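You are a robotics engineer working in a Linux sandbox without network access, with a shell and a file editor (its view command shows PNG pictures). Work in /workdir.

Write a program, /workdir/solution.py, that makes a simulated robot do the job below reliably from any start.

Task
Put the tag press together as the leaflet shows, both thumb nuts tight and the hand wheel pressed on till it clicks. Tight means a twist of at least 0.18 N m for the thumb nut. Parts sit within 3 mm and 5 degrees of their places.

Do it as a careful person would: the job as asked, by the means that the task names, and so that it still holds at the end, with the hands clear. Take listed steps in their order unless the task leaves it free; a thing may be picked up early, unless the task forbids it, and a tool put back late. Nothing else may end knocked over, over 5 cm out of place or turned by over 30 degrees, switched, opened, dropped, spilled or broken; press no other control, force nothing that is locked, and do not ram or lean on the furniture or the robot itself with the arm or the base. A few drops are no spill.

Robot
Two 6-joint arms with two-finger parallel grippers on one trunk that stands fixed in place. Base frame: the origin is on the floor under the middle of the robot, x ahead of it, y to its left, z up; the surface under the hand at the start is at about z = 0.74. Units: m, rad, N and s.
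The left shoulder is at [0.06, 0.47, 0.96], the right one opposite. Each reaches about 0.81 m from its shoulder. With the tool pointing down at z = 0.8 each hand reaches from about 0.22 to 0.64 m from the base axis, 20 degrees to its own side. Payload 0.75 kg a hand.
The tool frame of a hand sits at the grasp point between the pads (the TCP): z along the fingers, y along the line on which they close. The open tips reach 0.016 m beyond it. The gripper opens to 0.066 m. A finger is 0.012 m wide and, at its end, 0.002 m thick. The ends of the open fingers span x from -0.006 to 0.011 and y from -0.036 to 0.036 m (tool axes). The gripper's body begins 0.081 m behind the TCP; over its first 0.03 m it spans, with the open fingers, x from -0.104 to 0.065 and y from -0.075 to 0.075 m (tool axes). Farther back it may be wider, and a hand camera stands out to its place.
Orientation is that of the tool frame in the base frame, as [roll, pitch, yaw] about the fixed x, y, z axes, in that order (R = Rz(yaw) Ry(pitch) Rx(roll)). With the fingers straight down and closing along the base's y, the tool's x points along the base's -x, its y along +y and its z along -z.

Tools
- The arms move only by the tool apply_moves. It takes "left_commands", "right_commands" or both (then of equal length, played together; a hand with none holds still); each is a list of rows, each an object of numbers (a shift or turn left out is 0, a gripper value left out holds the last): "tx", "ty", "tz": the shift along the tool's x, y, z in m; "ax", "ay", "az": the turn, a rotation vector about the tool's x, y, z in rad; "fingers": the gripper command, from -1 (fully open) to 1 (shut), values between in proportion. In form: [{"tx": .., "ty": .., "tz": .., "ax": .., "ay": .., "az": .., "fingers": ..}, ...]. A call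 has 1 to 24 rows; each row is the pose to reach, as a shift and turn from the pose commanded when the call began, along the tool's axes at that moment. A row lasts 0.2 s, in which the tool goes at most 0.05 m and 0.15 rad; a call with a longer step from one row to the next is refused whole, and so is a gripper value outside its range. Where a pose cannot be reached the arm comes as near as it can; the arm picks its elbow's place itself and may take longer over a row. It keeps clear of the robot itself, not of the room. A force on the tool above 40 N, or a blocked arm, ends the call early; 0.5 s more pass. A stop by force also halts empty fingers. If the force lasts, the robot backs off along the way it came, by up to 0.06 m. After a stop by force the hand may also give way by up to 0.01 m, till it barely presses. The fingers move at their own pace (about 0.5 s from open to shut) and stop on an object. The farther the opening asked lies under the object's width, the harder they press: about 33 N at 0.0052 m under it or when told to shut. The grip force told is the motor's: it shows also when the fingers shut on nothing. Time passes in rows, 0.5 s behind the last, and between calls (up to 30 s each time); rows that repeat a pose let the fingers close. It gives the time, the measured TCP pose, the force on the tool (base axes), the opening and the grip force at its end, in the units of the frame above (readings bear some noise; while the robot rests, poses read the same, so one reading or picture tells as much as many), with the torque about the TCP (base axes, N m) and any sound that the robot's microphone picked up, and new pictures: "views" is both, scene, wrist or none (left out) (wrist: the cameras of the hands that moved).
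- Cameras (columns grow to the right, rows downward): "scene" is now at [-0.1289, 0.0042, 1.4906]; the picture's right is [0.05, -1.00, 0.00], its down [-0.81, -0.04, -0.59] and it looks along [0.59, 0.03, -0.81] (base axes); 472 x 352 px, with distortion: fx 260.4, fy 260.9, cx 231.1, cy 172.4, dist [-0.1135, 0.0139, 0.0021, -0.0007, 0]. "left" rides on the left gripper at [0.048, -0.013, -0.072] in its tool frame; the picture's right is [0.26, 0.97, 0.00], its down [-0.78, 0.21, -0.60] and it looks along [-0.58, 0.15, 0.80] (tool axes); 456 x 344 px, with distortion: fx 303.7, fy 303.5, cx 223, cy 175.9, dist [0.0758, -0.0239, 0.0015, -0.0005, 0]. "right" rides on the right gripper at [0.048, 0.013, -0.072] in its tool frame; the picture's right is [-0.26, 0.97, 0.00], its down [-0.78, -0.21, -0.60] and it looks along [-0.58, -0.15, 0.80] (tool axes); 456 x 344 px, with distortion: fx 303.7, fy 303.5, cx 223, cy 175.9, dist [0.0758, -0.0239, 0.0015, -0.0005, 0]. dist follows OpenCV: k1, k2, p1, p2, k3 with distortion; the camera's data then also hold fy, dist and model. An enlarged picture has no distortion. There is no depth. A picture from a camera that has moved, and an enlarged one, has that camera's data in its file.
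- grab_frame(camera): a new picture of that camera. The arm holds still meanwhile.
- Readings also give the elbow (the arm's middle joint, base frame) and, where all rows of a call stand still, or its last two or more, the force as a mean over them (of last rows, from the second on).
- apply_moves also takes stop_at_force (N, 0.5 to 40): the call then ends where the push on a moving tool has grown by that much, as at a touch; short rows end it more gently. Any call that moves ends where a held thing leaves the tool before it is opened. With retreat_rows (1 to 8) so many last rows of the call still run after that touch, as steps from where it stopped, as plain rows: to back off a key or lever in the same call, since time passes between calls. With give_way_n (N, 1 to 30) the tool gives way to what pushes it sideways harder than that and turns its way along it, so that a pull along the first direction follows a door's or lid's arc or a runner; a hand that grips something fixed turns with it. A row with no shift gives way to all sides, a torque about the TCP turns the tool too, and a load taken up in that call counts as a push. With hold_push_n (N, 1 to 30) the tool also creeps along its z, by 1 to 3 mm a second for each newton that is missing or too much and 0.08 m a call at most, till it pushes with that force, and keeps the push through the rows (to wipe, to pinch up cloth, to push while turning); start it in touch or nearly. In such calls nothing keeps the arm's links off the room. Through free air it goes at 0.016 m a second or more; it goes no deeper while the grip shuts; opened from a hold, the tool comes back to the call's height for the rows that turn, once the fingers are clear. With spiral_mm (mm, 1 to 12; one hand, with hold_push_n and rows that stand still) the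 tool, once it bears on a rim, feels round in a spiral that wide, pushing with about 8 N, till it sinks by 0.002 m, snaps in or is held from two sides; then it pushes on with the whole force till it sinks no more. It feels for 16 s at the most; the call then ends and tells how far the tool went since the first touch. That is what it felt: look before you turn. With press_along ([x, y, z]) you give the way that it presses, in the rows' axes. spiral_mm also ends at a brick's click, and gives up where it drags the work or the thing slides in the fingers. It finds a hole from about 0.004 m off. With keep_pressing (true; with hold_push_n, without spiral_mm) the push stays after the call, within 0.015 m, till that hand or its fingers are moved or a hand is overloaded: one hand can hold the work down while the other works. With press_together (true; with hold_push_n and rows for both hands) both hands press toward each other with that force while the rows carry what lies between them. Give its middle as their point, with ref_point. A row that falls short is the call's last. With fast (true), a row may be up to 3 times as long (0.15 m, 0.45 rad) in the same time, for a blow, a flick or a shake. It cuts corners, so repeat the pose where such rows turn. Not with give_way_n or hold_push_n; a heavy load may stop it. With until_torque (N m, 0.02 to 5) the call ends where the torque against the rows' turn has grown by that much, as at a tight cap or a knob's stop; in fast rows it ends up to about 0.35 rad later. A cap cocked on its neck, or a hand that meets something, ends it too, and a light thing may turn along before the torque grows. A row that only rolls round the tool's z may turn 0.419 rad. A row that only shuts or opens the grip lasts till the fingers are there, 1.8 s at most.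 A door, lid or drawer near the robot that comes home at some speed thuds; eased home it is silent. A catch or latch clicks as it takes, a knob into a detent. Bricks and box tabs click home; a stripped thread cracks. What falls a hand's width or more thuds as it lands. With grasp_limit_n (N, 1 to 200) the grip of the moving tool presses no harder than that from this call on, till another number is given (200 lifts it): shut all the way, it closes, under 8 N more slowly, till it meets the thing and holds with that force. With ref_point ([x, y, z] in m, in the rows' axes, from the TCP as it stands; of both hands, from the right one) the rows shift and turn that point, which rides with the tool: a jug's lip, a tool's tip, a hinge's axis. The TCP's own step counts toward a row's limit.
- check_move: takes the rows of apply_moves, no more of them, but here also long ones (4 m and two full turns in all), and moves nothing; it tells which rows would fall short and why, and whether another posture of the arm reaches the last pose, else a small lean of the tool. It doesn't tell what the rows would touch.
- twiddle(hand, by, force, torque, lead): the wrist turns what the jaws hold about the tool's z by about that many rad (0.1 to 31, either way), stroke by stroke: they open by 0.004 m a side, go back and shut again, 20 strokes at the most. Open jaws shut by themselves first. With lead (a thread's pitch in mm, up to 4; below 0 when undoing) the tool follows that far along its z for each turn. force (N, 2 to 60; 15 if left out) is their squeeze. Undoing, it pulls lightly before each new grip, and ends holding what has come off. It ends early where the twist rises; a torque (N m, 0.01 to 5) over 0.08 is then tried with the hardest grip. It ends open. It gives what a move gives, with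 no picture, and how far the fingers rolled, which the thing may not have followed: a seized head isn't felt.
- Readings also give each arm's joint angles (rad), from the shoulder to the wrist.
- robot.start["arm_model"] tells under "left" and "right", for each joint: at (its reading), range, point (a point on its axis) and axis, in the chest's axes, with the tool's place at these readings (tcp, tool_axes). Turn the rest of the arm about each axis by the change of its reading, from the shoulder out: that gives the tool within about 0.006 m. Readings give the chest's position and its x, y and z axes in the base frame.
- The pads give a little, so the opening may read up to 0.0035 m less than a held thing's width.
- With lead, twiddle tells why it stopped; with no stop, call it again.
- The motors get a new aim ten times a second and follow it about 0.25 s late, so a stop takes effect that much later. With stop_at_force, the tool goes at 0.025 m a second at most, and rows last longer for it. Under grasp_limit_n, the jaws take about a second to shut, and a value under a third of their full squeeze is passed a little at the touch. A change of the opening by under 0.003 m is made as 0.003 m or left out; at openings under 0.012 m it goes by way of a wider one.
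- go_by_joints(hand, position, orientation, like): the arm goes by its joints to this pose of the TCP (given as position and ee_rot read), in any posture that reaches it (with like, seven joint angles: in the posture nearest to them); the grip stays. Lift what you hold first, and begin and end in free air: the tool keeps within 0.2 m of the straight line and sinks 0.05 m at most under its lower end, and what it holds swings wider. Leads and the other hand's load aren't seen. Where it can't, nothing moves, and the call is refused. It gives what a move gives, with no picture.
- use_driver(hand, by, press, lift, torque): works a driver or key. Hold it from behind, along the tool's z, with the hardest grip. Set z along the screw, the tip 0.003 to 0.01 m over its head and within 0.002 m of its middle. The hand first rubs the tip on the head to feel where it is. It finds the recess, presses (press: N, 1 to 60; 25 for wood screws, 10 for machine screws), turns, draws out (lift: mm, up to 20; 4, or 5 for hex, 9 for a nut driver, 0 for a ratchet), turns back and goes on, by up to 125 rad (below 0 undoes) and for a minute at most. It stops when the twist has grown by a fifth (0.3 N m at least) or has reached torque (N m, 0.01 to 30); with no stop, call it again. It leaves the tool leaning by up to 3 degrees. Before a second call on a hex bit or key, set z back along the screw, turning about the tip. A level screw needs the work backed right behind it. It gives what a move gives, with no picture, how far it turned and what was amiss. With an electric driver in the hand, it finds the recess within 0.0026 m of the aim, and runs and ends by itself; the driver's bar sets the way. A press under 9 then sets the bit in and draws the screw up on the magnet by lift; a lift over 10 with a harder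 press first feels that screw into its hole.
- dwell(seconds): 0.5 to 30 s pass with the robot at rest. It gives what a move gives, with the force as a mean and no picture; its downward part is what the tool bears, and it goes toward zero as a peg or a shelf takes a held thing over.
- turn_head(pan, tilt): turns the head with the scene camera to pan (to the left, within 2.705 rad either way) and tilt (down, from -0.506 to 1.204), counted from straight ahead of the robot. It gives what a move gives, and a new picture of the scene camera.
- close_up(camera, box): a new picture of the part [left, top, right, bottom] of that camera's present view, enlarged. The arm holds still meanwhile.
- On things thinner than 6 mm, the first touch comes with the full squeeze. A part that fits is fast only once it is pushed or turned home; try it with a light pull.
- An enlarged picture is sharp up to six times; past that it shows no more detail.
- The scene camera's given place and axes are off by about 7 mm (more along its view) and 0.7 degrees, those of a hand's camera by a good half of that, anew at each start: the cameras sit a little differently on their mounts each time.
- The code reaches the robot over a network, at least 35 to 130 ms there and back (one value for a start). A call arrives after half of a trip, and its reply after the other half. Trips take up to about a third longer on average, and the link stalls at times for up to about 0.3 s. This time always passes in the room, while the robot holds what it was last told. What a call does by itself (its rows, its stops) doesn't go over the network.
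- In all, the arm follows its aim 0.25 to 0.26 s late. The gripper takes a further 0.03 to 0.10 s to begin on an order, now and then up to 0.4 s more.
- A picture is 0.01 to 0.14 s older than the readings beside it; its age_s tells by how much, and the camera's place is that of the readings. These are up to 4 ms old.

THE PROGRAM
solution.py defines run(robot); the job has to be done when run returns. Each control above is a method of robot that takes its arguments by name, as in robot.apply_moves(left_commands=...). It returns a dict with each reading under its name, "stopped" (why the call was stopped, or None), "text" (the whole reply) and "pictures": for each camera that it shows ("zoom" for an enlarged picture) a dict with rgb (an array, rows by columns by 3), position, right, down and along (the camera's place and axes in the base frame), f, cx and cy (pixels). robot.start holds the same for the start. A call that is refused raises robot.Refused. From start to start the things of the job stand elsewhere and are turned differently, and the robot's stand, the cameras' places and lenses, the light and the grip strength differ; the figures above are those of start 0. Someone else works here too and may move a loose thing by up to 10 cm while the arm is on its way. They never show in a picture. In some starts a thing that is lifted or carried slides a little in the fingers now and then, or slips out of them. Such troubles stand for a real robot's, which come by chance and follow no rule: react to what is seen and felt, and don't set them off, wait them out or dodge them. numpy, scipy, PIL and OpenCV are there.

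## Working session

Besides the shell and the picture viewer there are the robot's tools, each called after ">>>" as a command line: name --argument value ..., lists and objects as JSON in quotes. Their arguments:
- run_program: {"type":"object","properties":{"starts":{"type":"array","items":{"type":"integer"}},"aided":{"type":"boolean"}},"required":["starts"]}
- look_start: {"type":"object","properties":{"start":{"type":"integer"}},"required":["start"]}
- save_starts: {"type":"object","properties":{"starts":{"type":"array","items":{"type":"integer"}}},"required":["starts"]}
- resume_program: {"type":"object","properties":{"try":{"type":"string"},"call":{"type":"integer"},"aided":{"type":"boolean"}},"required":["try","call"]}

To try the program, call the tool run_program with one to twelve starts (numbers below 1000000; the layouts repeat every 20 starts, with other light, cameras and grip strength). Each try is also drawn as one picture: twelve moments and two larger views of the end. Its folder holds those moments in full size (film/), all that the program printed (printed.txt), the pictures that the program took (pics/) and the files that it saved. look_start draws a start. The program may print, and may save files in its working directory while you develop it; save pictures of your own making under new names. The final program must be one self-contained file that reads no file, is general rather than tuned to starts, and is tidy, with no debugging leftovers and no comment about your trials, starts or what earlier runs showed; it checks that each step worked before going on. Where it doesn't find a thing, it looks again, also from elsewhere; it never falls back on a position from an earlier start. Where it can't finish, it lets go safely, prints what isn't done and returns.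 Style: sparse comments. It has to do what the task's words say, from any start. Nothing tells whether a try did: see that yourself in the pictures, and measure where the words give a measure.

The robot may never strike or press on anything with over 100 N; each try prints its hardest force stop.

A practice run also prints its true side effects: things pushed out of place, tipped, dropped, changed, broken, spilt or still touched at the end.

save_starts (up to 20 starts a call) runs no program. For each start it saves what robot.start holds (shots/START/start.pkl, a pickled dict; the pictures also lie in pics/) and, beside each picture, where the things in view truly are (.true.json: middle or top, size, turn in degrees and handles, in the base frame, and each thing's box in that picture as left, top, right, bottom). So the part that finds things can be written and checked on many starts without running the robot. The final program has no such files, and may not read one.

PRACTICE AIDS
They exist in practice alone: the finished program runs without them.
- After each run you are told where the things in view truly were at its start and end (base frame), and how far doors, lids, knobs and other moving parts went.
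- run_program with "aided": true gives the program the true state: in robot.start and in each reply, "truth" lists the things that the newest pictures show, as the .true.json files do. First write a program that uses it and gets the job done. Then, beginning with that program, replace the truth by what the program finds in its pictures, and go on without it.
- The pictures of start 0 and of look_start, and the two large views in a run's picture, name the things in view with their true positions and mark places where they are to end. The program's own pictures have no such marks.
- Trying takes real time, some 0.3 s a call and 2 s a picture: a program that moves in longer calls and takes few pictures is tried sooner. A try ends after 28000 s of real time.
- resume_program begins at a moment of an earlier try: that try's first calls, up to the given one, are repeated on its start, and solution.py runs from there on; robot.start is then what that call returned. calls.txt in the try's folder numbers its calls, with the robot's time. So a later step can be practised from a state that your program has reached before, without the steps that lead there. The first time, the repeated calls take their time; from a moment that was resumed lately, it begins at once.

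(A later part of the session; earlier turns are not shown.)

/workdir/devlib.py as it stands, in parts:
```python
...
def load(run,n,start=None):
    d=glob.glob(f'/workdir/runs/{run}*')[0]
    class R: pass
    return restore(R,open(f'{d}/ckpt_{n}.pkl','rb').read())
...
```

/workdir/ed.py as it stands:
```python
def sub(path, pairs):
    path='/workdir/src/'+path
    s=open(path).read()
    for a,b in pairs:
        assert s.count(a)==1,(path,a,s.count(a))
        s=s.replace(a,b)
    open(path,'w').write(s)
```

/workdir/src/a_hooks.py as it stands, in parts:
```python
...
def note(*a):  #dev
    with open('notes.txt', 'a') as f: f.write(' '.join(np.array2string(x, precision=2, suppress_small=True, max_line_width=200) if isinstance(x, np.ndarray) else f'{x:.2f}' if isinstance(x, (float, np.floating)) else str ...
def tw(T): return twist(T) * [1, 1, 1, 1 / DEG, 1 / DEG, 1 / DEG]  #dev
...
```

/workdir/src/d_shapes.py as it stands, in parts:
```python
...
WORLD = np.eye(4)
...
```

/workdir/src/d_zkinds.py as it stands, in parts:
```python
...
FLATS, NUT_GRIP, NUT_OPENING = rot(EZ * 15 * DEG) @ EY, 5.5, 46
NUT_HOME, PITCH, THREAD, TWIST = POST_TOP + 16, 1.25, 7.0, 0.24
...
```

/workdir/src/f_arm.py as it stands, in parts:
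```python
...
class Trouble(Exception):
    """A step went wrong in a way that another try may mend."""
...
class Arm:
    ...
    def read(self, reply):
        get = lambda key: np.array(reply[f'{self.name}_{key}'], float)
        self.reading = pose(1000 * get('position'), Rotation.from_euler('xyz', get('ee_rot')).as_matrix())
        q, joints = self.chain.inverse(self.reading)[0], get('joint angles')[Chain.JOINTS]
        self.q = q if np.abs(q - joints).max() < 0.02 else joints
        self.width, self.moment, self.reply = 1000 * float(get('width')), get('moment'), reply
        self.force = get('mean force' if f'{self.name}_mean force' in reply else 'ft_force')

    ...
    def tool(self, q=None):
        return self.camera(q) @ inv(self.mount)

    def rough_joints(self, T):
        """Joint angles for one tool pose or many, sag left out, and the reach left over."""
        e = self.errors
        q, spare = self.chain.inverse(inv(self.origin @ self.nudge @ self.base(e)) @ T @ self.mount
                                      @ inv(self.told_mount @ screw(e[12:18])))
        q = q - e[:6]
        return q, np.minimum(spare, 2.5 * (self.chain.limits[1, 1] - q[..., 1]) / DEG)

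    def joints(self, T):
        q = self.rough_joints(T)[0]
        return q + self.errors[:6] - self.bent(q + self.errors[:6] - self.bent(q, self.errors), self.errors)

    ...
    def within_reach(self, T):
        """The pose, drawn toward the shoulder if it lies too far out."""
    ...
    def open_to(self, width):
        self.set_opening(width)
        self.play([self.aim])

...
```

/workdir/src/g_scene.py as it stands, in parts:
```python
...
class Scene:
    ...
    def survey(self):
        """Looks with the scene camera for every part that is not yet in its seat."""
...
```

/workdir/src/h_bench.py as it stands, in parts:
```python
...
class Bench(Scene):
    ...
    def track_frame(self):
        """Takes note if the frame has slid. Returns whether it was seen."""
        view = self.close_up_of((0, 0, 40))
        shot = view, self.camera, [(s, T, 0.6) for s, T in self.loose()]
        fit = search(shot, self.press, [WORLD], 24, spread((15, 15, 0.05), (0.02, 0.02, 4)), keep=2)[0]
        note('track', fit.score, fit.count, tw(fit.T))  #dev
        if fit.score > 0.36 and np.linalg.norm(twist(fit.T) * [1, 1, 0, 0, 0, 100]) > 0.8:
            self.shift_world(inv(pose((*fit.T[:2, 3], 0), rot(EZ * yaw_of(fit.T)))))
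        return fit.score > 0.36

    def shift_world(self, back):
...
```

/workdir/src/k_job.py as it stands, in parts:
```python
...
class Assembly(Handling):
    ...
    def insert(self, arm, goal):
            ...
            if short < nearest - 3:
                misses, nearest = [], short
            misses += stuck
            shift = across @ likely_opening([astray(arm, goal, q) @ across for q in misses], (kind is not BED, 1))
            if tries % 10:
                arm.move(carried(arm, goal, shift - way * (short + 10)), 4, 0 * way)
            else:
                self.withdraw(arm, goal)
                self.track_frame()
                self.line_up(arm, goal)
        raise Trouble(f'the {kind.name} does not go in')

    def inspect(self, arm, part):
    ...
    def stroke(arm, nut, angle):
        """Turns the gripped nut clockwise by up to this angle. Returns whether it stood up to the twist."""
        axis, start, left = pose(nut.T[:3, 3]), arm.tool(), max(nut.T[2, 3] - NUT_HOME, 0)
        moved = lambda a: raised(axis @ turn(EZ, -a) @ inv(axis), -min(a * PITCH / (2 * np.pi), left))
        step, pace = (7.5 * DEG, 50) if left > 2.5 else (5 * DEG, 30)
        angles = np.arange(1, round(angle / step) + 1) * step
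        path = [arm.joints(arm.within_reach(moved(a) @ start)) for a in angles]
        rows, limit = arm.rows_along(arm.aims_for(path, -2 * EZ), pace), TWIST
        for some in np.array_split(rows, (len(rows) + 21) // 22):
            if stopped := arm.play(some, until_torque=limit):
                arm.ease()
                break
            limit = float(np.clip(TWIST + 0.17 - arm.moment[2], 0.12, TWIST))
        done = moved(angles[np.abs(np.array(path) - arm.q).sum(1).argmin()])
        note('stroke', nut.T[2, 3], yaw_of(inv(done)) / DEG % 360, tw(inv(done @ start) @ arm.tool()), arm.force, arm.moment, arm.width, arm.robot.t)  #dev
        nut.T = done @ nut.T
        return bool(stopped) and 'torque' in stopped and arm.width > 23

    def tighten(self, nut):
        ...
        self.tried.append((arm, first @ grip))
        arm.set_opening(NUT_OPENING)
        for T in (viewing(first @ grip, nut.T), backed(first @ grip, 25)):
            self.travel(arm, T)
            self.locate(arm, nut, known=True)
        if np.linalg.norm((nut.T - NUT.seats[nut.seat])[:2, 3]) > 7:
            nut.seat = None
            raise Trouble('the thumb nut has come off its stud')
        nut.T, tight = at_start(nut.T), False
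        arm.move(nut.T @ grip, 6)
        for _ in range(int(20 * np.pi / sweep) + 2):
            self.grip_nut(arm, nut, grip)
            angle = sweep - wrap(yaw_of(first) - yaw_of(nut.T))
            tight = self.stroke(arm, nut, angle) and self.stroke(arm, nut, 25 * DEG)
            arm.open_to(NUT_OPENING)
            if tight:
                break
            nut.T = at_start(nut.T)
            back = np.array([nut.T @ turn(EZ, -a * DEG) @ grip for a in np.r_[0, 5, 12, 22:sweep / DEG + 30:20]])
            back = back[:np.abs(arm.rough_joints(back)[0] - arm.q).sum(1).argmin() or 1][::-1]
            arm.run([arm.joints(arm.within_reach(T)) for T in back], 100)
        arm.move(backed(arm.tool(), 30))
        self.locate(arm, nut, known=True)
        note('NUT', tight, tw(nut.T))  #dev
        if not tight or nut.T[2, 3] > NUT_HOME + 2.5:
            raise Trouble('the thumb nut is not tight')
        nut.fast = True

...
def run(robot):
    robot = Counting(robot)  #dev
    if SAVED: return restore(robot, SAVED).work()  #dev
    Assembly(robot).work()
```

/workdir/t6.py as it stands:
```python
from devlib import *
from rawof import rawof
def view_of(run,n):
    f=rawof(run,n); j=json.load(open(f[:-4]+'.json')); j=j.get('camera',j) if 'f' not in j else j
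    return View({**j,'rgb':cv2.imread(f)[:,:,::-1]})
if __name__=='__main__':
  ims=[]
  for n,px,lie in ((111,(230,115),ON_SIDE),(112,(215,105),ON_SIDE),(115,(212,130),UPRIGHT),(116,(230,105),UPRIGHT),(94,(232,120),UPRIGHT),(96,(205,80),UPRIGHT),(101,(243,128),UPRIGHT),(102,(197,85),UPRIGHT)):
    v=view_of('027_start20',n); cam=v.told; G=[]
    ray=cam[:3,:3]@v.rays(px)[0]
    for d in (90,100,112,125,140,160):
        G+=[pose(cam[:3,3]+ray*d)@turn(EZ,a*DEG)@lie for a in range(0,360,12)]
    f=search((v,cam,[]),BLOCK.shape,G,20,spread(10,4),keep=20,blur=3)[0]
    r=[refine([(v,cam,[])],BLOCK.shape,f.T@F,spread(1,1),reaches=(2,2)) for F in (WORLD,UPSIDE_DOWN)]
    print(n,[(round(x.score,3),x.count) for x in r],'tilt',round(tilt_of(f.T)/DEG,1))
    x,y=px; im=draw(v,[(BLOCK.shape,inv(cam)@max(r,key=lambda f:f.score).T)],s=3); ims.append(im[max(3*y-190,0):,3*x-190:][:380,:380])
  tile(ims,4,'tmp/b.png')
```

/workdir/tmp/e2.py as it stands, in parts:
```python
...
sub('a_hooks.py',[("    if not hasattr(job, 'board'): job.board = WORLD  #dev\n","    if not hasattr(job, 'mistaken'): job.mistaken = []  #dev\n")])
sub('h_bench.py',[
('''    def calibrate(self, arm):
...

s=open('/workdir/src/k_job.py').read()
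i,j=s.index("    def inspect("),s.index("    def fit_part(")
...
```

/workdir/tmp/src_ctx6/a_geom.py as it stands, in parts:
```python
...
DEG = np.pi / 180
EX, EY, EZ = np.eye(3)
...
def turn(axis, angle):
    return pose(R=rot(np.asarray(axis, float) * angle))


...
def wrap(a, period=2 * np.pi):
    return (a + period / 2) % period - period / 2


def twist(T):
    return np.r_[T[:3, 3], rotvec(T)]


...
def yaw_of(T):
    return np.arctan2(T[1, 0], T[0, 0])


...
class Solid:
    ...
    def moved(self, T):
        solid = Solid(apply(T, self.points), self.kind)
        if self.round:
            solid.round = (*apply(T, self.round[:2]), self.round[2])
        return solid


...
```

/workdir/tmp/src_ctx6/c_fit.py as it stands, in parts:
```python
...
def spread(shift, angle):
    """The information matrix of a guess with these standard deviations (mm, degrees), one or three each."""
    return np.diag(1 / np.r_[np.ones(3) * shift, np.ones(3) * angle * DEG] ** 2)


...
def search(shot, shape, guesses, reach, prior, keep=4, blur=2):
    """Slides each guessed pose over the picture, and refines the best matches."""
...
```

View /workdir/tmp/a.png

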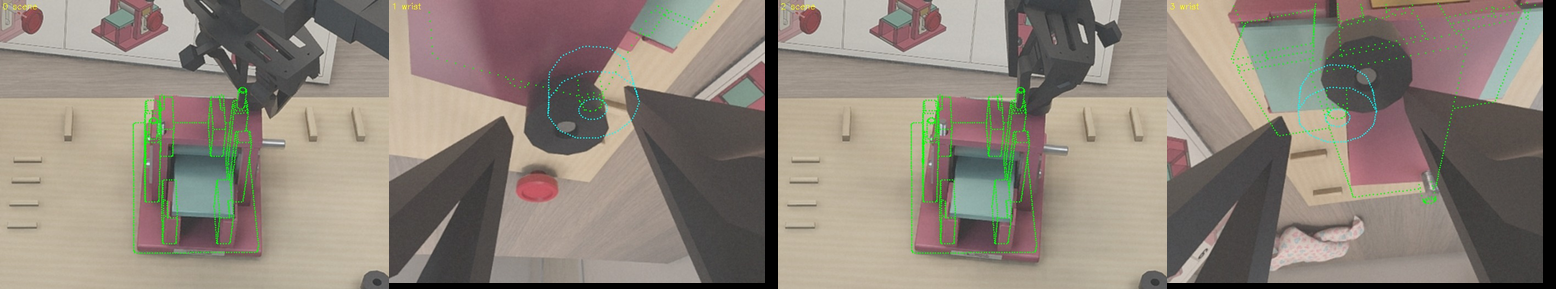

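```bash
cd /workdir && python3 - <<'E'
from ed import sub
sub('k_job.py',[
('''        """Turns the gripped nut clockwise by up to this angle. Returns whether it stood up to the twist."""''',
 '''        """Turns the gripped nut clockwise by up to this angle. Returns how far, and whether it stood up to the twist."""'''),
("""        angles = np.arange(1, round(angle / step) + 1) * step
""","""        angles = np.linspace(0, angle, round(angle / step) + 1)[1:]
"""),
("""        done = moved(angles[np.abs(np.array(path) - arm.q).sum(1).argmin()])
""","""        angle = angles[np.abs(np.array(path) - arm.q).sum(1).argmin()]
        done = moved(angle)
"""),
("""        return bool(stopped) and 'torque' in stopped and arm.width > 23
""","""        if arm.width < 23 or np.linalg.norm((done @ start - arm.tool())[:3, 3]) > 8:
            raise Trouble('the hand has left the thumb nut')
        return angle, bool(stopped) and 'torque' in stopped
"""),
("""        nut.T, tight = at_start(nut.T), False
""","""        nut.T, stands = at_start(nut.T), 0
"""),
("""            angle = sweep - wrap(yaw_of(first) - yaw_of(nut.T))
            tight = self.stroke(arm, nut, angle) and self.stroke(arm, nut, 25 * DEG)
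            arm.open_to(NUT_OPENING)
            if tight:
                break
            nut.T = at_start(nut.T)
            back = np.array([nut.T @ turn(EZ, -a * DEG) @ grip for a in np.r_[0, 5, 12, 22:sweep / DEG + 30:20]])
            back = back[:np.abs(arm.rough_joints(back)[0] - arm.q).sum(1).argmin() or 1][::-1]
            arm.run([arm.joints(arm.within_reach(T)) for T in back], 100)
""","""            turned = wrap(yaw_of(first) - yaw_of(nut.T))
            while stands < 2 and sweep - turned > 20 * DEG:
                angle, stood = self.stroke(arm, nut, sweep - turned)
                turned, stands = turned + angle, (1 + stands * (angle < 25 * DEG)) * stood
            arm.open_to(NUT_OPENING)
            if stands > 1:
                break
            nut.T = at_start(nut.T)
            back = turned - wrap(yaw_of(first) - yaw_of(nut.T))
            marks = np.r_[back / DEG - 8:20:-20, 12, 5, 0]
            arm.run([arm.joints(arm.within_reach(nut.T @ turn(EZ, -a * DEG) @ grip)) for a in marks], 100)
"""),
("note('NUT', tight, tw(nut.T))","note('NUT', stands > 1, tw(nut.T))"),
("if not tight or nut.T[2, 3] > NUT_HOME + 2.5:","if stands < 2 or nut.T[2, 3] > NUT_HOME + 2.5:"),
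("""        else:
            self.track_frame()
        self.survey()
""","""        elif not self.track_frame():
            raise Trouble('the press frame is out of sight')
        self.survey()
"""),
])
sub('h_bench.py',[
("""        fit = search(shot, self.press, [WORLD], 24, spread((15, 15, 0.05), (0.02, 0.02, 4)), keep=2)[0]
""","""        on_board = spread((20, 20, 0.05), (0.02, 0.02, 4))
        fit = search(shot, self.press, [WORLD], 24, on_board, keep=2)[0]
        if fit.score < 0.42:
            far = search(shot, self.press, [turn(EZ, a * DEG) for a in range(-36, 37, 4)], 120, on_board, blur=3)[0]
            fit = far if far.score > fit.score + 0.05 else fit
"""),
])
E
python3 - <<'E'
from devlib import *
from t6 import view_of
import os
j=load('030_start38',563); vs=[view_of('030_start38',n) for n in (173,178,185)]; os.chdir('tmp/w'); open('notes.txt','w')
for v in vs:
    j=load('030_start38',563); j.close_up_of=lambda *a: v; t=time.time(); print(j.track_frame(),time.time()-t)
print(open('notes.txt').read())
E
for r in runs/02[678]*/ runs/030*/; do awk -v r=$r '/^PLAN/{p=$0; n=0} /held up/{n++; if(n<=2 && p~/black/) s=s" ("$4" "$5" "$6" "$7")"} /  home/{ if(p~/black/){split(p,a," "); print r,a[4],s,"HOME",$2,$3,$4,$5,$6}; s=""} /TROUBLE/{if(p~/black/ && s!="") print r,s,"TROUBLE"; s=""}' $r/notes.txt; done; grep -h "^track" runs/028*/notes.txt runs/030*/notes.txt | awk '{print $2}' | sort -n | awk '{a[NR]=$1} END{for(i=1;i<=NR;i+=int(NR/20)) printf a[i]" "}'
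```

```text
True 1.0769619941711426
True 1.0769731998443604
True 1.0993919372558594
track 0.50 1333 [-13.52 -21.92  -0.     0.    -0.   -14.67]
track 0.50 1333 [-13.54 -21.91  -0.     0.    -0.   -14.68]
track 0.50 1333 [-13.53 -21.92  -0.     0.    -0.   -14.69]

runs/026_start0/ left  HOME 1 -0.05 [-0.07 -0.26] aimed
runs/026_start3/ right  (44.68 [1.83 0.99] aimed) HOME 2 -0.21 [ 0.59 -0.79]
runs/027_start20/ left  HOME 1 -0.13 [ 0.39 -0.9
runs/027_start23/ right  HOME 1 -0.74 [0.66 0.12] aimed
runs/028_start33/  (34.62 [0.47 0.36] aimed) (15.83 [0.29 1.32] aimed) TROUBLE
runs/028_start33/ right  HOME 1 -0.81 [ 0.32 -0.47]
runs/028_start36/ right  (44.13 [1.44 0.9 ]) HOME 2 -0.63 [ 0.76 -2.65]
runs/030_start25/ left  HOME 1 -1.13 [ 0.33 -0.2
runs/030_start27/ left  HOME 1 -0.77 [ 0.3 -0.49]
runs/030_start38/ right  (46.49 [1.47 1.39] aimed) (45.07 [2.31 0.97] aimed) HOME 4 0.55 [1.09 0.78] aimed
runs/030_start53/ right  HOME 1 -0.89 [0.49 0.67] aimed
0.14 0.15 0.15 0.17 0.18 0.20 0.26 0.32 0.47 0.53 0.54 0.55 0.56 0.57 0.57 0.57 0.57 0.57 0.58 0.58 0.59 0.60 0.60 0.62 
```

```bash
cd /workdir && python3 - <<'E'
from ed import sub
sub('k_job.py',[("""        elif not self.track_frame():
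            raise Trouble('the press frame is out of sight')
""","""        else:
            self.track_frame()
""")])
sub('h_bench.py',[('''"""Takes note if the frame has slid. Returns whether it was seen."""''','''"""Takes note if the frame has slid."""'''),
("""        return fit.score > 0.36
""","")])
E
./build.sh
```

```text
(no output)
```

>>> run_program --starts '[58,37,28,26,30,39]'

```text
start 58: the program ran to its end; ended at 1447 s after 748 calls; force stops 0; side effects: none; picture: runs/032_start58/film.png
truly, at the start (base frame, m): forked bearing middle [0.399, 0.052, 0.772], turned 8.0 degrees; brass pressure block middle [0.435, -0.38, 0.749], turned -168.0 degrees; forked bearing middle [0.406, 0.187, 0.772], turned -98.0 degrees; brass pressure block middle [0.363, -0.113, 0.755], turned -4.0 degrees; black roller middle [0.465, 0.115, 0.76], turned -1.0 degrees; steel roller middle [0.525, 0.104, 0.76], turned 1.0 degrees; press bed plate middle [0.59, 0.122, 0.76], turned 0.0 degrees; press bridge middle [0.588, -0.22, 0.76], turned -90.0 degrees; thumb nut middle [0.369, -0.23, 0.754], turned 52.0 degrees; thumb nut middle [0.425, -0.257, 0.754], turned -106.0 degrees; hand wheel middle [0.559, -0.339, 0.76], turned 27.0 degrees; tag press frame middle [0.5, -0.06, 0.807], turned -90.0 degrees; tag press board middle [0.49, -0.06, 0.748], turned -90.0 degrees
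truly, at the end (base frame, m): forked bearing middle [0.499, -0.102, 0.796], turned -90.0 degrees; brass pressure block middle [0.499, -0.016, 0.835], turned 90.0 degrees; forked bearing middle [0.499, -0.016, 0.796], turned -90.0 degrees; brass pressure block middle [0.499, -0.102, 0.835], turned -90.0 degrees; black roller middle [0.5, -0.058, 0.785], turned 180.0 degrees; steel roller middle [0.499, -0.069, 0.821], turned 0.0 degrees; press bed plate middle [0.5, -0.059, 0.803], turned 90.0 degrees; press bridge middle [0.498, -0.058, 0.85], turned -90.0 degrees; thumb nut middle [0.519, -0.102, 0.862], turned 3.0 degrees; thumb nut middle [0.479, -0.016, 0.862], turned 132.0 degrees; hand wheel middle [0.499, -0.136, 0.821], turned 180.0 degrees
The press is assembled.

start 37: the program ran to its end; ended at 1377 s after 740 calls; force stops 0; side effects: none; picture: runs/032_start37/film.png
truly, at the start (base frame, m): forked bearing middle [0.402, 0.039, 0.772], turned 81.0 degrees; brass pressure block middle [0.375, -0.063, 0.755], turned 110.0 degrees; forked bearing middle [0.407, 0.111, 0.772], turned 96.0 degrees; brass pressure block middle [0.402, -0.296, 0.755], turned 26.0 degrees; black roller middle [0.465, 0.115, 0.76], turned 0.0 degrees; steel roller middle [0.525, 0.104, 0.76], turned 1.0 degrees; press bed plate middle [0.59, 0.122, 0.76], turned 0.0 degrees; press bridge middle [0.588, -0.22, 0.76], turned -90.0 degrees; thumb nut middle [0.465, -0.243, 0.754], turned -8.0 degrees; thumb nut middle [0.336, -0.211, 0.751], turned 92.0 degrees; hand wheel middle [0.519, -0.337, 0.76], turned -49.0 degrees; tag press frame middle [0.5, -0.06, 0.807], turned -90.0 degrees; tag press board middle [0.49, -0.06, 0.748], turned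 -90.0 degrees
truly, at the end (base frame, m): forked bearing middle [0.501, -0.102, 0.796], turned 90.0 degrees; brass pressure block middle [0.502, -0.016, 0.835], turned 90.0 degrees; forked bearing middle [0.501, -0.016, 0.796], turned 90.0 degrees; brass pressure block middle [0.501, -0.102, 0.835], turned -90.0 degrees; black roller middle [0.501, -0.059, 0.785], turned 180.0 degrees; steel roller middle [0.501, -0.069, 0.821], turned 145.0 degrees; press bed plate middle [0.502, -0.059, 0.803], turned 89.0 degrees; press bridge middle [0.502, -0.059, 0.85], turned -90.0 degrees; thumb nut middle [0.521, -0.102, 0.862], turned -23.0 degrees; thumb nut middle [0.481, -0.016, 0.862], turned -108.0 degrees; hand wheel middle [0.501, -0.136, 0.821], turned -180.0 degrees
Trying again: the thumb nut is not where it was seen
The press is assembled.

start 28: the program ran to its end; ended at 1504 s after 797 calls; force stops 0; side effects: none; picture: runs/032_start28/film.png
truly, at the start (base frame, m): forked bearing middle [0.333, 0.159, 0.772], turned -175.0 degrees; brass pressure block middle [0.321, 0.038, 0.755], turned 50.0 degrees; forked bearing middle [0.337, 0.208, 0.772], turned 59.0 degrees; brass pressure block middle [0.367, -0.13, 0.755], turned -55.0 degrees; black roller middle [0.415, 0.265, 0.76], turned 0.0 degrees; steel roller middle [0.475, 0.255, 0.76], turned 1.0 degrees; press bed plate middle [0.54, 0.272, 0.76], turned 0.0 degrees; press bridge middle [0.538, -0.07, 0.76], turned -90.0 degrees; thumb nut middle [0.376, -0.052, 0.754], turned 143.0 degrees; thumb nut middle [0.443, -0.027, 0.754], turned 69.0 degrees; hand wheel middle [0.483, -0.211, 0.757], turned 142.0 degrees; tag press frame middle [0.45, 0.09, 0.807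], turned -90.0 degrees; tag press board middle [0.44, 0.09, 0.748], turned -90.0 degrees; tag press leaflet middle [0.728, 0.074, 0.873], turned -83.0 degrees
truly, at the end (base frame, m): forked bearing middle [0.45, 0.138, 0.796], turned 90.0 degrees; brass pressure block middle [0.449, 0.138, 0.835], turned -90.0 degrees; forked bearing middle [0.45, 0.051, 0.796], turned 90.0 degrees; brass pressure block middle [0.45, 0.052, 0.835], turned 90.0 degrees; black roller middle [0.45, 0.094, 0.785], turned -180.0 degrees; steel roller middle [0.45, 0.085, 0.821], turned 2.0 degrees; press bed plate middle [0.449, 0.094, 0.803], turned 90.0 degrees; press bridge middle [0.449, 0.095, 0.85], turned -90.0 degrees; thumb nut middle [0.429, 0.137, 0.862], turned 109.0 degrees; thumb nut middle [0.47, 0.052, 0.862], turned -8.0 degrees; hand wheel middle [0.451, 0.017, 0.821], turned -180.0 degrees; tag press frame middle [0.45, 0.094, 0.807], turned -90.0 degrees
Trying again: the fingers missed the brass block
The press is assembled.

start 26: the program ran to its end; ended at 1566 s after 844 calls; force stops 0; side effects: none; picture: runs/032_start26/film.png
truly, at the start (base frame, m): forked bearing middle [0.395, 0.115, 0.772], turned -90.0 degrees; brass pressure block middle [0.363, -0.023, 0.755], turned 87.0 degrees; forked bearing middle [0.382, 0.057, 0.772], turned 178.0 degrees; brass pressure block middle [0.368, -0.24, 0.755], turned -159.0 degrees; black roller middle [0.465, 0.165, 0.76], turned 0.0 degrees; steel roller middle [0.525, 0.155, 0.76], turned 1.0 degrees; press bed plate middle [0.59, 0.172, 0.76], turned 0.0 degrees; press bridge middle [0.588, -0.17, 0.76], turned -90.0 degrees; thumb nut middle [0.533, -0.281, 0.754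], turned 18.0 degrees; thumb nut middle [0.459, -0.264, 0.754], turned 29.0 degrees; hand wheel middle [0.506, -0.194, 0.76], turned -16.0 degrees; tag press frame middle [0.5, -0.01, 0.807], turned -90.0 degrees; tag press board middle [0.49, -0.01, 0.748], turned -90.0 degrees
truly, at the end (base frame, m): forked bearing middle [0.502, 0.03, 0.796], turned -89.0 degrees; brass pressure block middle [0.501, 0.03, 0.835], turned 91.0 degrees; forked bearing middle [0.503, -0.056, 0.796], turned 91.0 degrees; black roller middle [0.503, -0.014, 0.785], turned -179.0 degrees; steel roller middle [0.503, -0.022, 0.821], turned 1.0 degrees; press bed plate middle [0.504, -0.013, 0.803], turned 91.0 degrees; press bridge middle [0.501, -0.014, 0.85], turned -89.0 degrees; thumb nut middle [0.523, -0.055, 0.862], turned -58.0 degrees; thumb nut middle [0.481, 0.03, 0.862], turned -92.0 degrees; hand wheel middle [0.504, -0.09, 0.821], turned 1.0 degrees
The press is assembled.

start 30: the program ran to its end; ended at 1359 s after 736 calls; force stops 0; side effects: none; picture: runs/032_start30/film.png
truly, at the start (base frame, m): forked bearing middle [0.332, 0.185, 0.772], turned 167.0 degrees; brass pressure block middle [0.306, -0.198, 0.755], turned 1.0 degrees; forked bearing middle [0.345, 0.225, 0.772], turned -90.0 degrees; brass pressure block middle [0.313, 0.086, 0.755], turned 167.0 degrees; black roller middle [0.415, 0.215, 0.76], turned 0.0 degrees; steel roller middle [0.475, 0.205, 0.76], turned 1.0 degrees; press bed plate middle [0.54, 0.222, 0.76], turned 0.0 degrees; press bridge middle [0.538, -0.12, 0.76], turned -90.0 degrees; thumb nut middle [0.371, -0.088, 0.754], turned 144.0 degrees; thumb nut middle [0.467, -0.167, 0.754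], turned 163.0 degrees; hand wheel middle [0.391, -0.206, 0.76], turned -57.0 degrees; tag press frame middle [0.45, 0.04, 0.807], turned -90.0 degrees; tag press board middle [0.44, 0.04, 0.748], turned -90.0 degrees; tag press leaflet middle [0.716, 0.018, 0.873], turned -91.0 degrees; tea towel middle [0.643, 0.477, 0.762], its own corners [[0.779, 0.491, 0.741], [0.659, 0.539, 0.741], [0.516, 0.393, 0.741], [0.623, 0.531, 0.77]], 20% lying open
truly, at the end (base frame, m): forked bearing middle [0.45, 0.085, 0.796], turned 89.0 degrees; brass pressure block middle [0.449, -0.001, 0.835], turned 89.0 degrees; forked bearing middle [0.449, -0.001, 0.796], turned 90.0 degrees; brass pressure block middle [0.45, 0.085, 0.835], turned 89.0 degrees; black roller middle [0.45, 0.042, 0.785], turned -1.0 degrees; steel roller middle [0.45, 0.032, 0.821], turned 0.0 degrees; press bed plate middle [0.45, 0.041, 0.803], turned 89.0 degrees; press bridge middle [0.45, 0.041, 0.85], turned -90.0 degrees; thumb nut middle [0.43, 0.085, 0.862], turned 120.0 degrees; thumb nut middle [0.469, -0.002, 0.862], turned 82.0 degrees; hand wheel middle [0.449, -0.036, 0.821], turned 180.0 degrees; tea towel middle [0.643, 0.477, 0.762], its own corners [[0.779, 0.491, 0.741], [0.659, 0.539, 0.741], [0.516, 0.393, 0.741], [0.623, 0.531, 0.77]], 20% lying open
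Trying again: the hand has left the thumb nut
The press is assembled.

start 39: the program ran to its end; ended at 1186 s after 603 calls; force stops 0; side effects: none; picture: runs/032_start39/film.png
truly, at the start (base frame, m): forked bearing middle [0.295, 0.115, 0.772], turned -90.0 degrees; brass pressure block middle [0.268, -0.267, 0.755], turned 26.0 degrees; forked bearing middle [0.297, 0.227, 0.772], turned -50.0 degrees; brass pressure block middle [0.335, -0.176, 0.755], turned -173.0 degrees; black roller middle [0.365, 0.165, 0.76], turned 0.0 degrees; steel roller middle [0.425, 0.154, 0.76], turned 1.0 degrees; press bed plate middle [0.49, 0.172, 0.76], turned 0.0 degrees; press bridge middle [0.488, -0.17, 0.76], turned -90.0 degrees; thumb nut middle [0.264, 0.018, 0.754], turned -127.0 degrees; thumb nut middle [0.281, -0.142, 0.754], turned -104.0 degrees; hand wheel middle [0.466, -0.269, 0.76], turned 180.0 degrees; tag press frame middle [0.4, -0.01, 0.807], turned -90.0 degrees; tag press board middle [0.39, -0.01, 0.748], turned -90.0 degrees; tag press leaflet middle [0.685, -0.023, 0.873], turned -86.0 degrees
truly, at the end (base frame, m): forked bearing middle [0.4, 0.034, 0.796], turned 90.0 degrees; brass pressure block middle [0.4, 0.034, 0.835], turned -90.0 degrees; forked bearing middle [0.401, -0.052, 0.796], turned 90.0 degrees; black roller middle [0.401, -0.01, 0.785], turned -180.0 degrees; steel roller middle [0.401, -0.019, 0.821], turned 0.0 degrees; press bed plate middle [0.401, -0.009, 0.803], turned -90.0 degrees; press bridge middle [0.399, -0.01, 0.85], turned -90.0 degrees; thumb nut middle [0.38, 0.034, 0.862], turned -160.0 degrees; thumb nut middle [0.42, -0.052, 0.862], turned -154.0 degrees;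 hand wheel middle [0.401, -0.086, 0.821], turned -180.0 degrees; tea towel middle [0.593, 0.427, 0.762], its own corners [[0.729, 0.441, 0.741], [0.609, 0.489, 0.741], [0.466, 0.343, 0.741], [0.573, 0.48, 0.77]], 20% lying open
The press is assembled.
```

```bash
cd /workdir && wc -l src/* && ls runs | tail -20
```

```text
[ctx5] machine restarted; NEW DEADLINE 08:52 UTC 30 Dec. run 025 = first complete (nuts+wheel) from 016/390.
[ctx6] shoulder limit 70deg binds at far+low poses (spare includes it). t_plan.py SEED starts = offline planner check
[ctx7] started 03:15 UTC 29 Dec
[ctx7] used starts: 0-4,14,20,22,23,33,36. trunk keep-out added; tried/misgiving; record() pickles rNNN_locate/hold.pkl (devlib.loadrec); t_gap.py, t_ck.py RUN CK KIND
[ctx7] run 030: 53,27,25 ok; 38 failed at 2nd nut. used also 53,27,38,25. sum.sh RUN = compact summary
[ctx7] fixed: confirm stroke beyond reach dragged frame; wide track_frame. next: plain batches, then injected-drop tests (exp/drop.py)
   208 src/a_geom.py
    59 src/a_hooks.py
    95 src/b_view.py
   104 src/c_fit.py
   121 src/d_shapes.py
   104 src/d_zkinds.py
    61 src/e_kin.py
   238 src/f_arm.py
   183 src/g_scene.py
   242 src/h_bench.py
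   174 src/i_plan.py
   157 src/j_steps.py
   295 src/k_job.py
  2041 total
024_start1
025_start1
026_start0
026_start3
027_start20
027_start23
028_start33
028_start36
029_start33
030_start25
030_start27
030_start38
030_start53
031_start38
032_start26
032_start28
032_start30
032_start37
032_start39
032_start58
```

```bash
cd /workdir && cat build.sh sum.sh && ./sum.sh 032 | head -150
```

```text
#!/bin/bash
# build.sh            -> dev build from the start
# build.sh extra.py.. -> dev build + extra files (may redefine run / SAVED)
# build.sh final      -> stripped build
cd /workdir
if [ "$1" = final ]; then cat src/[a-y]_*.py | grep -v '#dev$' > solution.py; else cat src/[a-y]_*.py "$@" > solution.py; fi
python3 -m py_compile solution.py
#!/bin/bash
# sum.sh RUNPREFIX : one line per step
for d in /workdir/runs/$1*; do echo "## $(basename $d)"; python3 - $d/notes.txt <<'P'
import sys,re
out='';t0=0;n=0;line=''
for l in open(sys.argv[1]):
    w=l.split()
    if not w: continue
    if w[0]=='CHECKPOINT':
        t=float(w[3])
        if line: out+=f'{n}:{line} {t-t0:.0f}s'+('\n' if '!' in line else ' | ')
        t0=t;n=w[1];line=''
    elif w[0]=='PLAN':
        m=re.match(r'PLAN (.*) (left|right) (\S+) (\d) (\w+)',l); line+=f' {m[1].split()[0 if "roller" in m[1] else -1]} {m[2][0]}{float(m[3]):.0f}'+('' if m[5]=='seat' else '>spot')
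    elif w[0]=='home': line=re.sub(r' h\d+$','',line)+f' h{w[1]}'
    elif w[0]=='TROUBLE': line+=' !'+l[8:90].strip()
    elif l.startswith('NOT SEATED'): line+=' !NOTSEATED'
    elif w[0]=='SWEEP': line+=f' sweep {w[1][0]}{float(w[2]):.0f}'
    elif w[0]=='NUT': line+=f' {w[1]} z{l.split("[")[1].split()[2]}'
    elif 'heard' in l and 'said' in l: line+=' '+re.search(r'heard: [^\']*',l)[0][:30]
print(out)
P
done
## 032_start26
9: bearing r3 h3 115s | 67: bearing l4 h2 103s | 125: black l7 h2 78s | 167: plate l9 plate l14 h1 76s | 209: steel l4 h2 56s | 242: block r5 h2 71s | 281: block l5 h3 78s | 326: bridge r6 h1 50s | 356: nut r3 h1 50s | 388: sweep r120 True z114.75 343s | 560: nut r3 h1 45s | 591: sweep l120 True z115.86 379s | 779: wheel r3 h4 heard: snap 96s | 
## 032_start28
9: bearing l3 h1 95s | 56: bearing l3 h2 67s | 99: black l4 h1 70s | 137: plate l6 h1 55s | 171: steel l3 h2 55s | 208: block l4 !the fingers missed the brass block 48s
233: block l4 h1 72s | 268: block r7>spot 67s | 301: block l4 h1 58s | 333: bridge r8 h1 52s | 364: nut l3 nut l4 h1 48s | 396: sweep l300 True z114.82 174s | 457: nut r4 h12 147s | 538: sweep l120 True z115.64 301s | 687: wheel r3 h11 heard: snap 167s | 
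## 032_start30
9: bearing l3 h3 122s | 70: bearing l3 h1 63s | 109: black l4 h1 64s | 145: plate l8 h1 57s | 179: steel l3 h1 43s | 209: block l4 h2 75s | 253: block r5 h1 79s | 298: bridge r6 h1 50s | 327: nut r3 h1 45s | 356: sweep l120 !the hand has left the thumb nut 348s
540: sweep r120 True z115.75 23s | 554: nut l4 nut l4 h1 53s | 589: sweep l300 True z114.4 186s | 655: wheel r2 h7 heard: snap 120s | 
## 032_start37
9: bearing r4 h1 106s | 60: bearing l4 h1 90s | 111: black l6>spot 47s | 132: black r3 h1 59s | 168: plate l12 h1 58s | 202: steel l7 steel l7>spot 56s | 226: steel r3 h3 57s | 261: block r4 h1 55s | 292: block r5 h1 46s | 324: bridge r6 h1 62s | 358: nut r3 !the thumb nut is not where it was seen 19s
373: nut r3 h1 41s | 402: sweep r180 True z115.79 242s | 514: nut r3 h1 43s | 543: sweep r120 True z115.17 279s | 683: wheel r3 h2 heard: snap 88s | 
## 032_start39
9: bearing l3 h1 101s | 56: bearing l4 h1 63s | 94: black l4 h1 65s | 130: plate l8 h1 50s | 163: steel l3 h9 120s | 235: block r4 h4 117s | 294: block r5 h1 58s | 328: bridge r6 h1 69s | 364: nut r2 h1 40s | 393: sweep r300 True z115.84 173s | 452: nut l3 h2 48s | 485: sweep l300 True z115.93 184s | 553: wheel r2 h1 heard: snap 69s | 
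## 032_start58
9: bearing r3 h1 101s | 57: bearing l4 h1 93s | 107: black l7>spot 55s | 129: black r4 h1 63s | 165: plate l12 h1 60s | 198: steel l7 h1 58s | 229: block r4 h1 67s | 262: block r5 h1 64s | 297: bridge r6 h1 58s | 328: nut r3 h1 41s | 356: sweep r120 True z114.9 298s | 507: nut r3 h1 48s | 536: sweep r120 True z115.77 322s | 691: wheel r3 h2 heard: snap 91s | 
```

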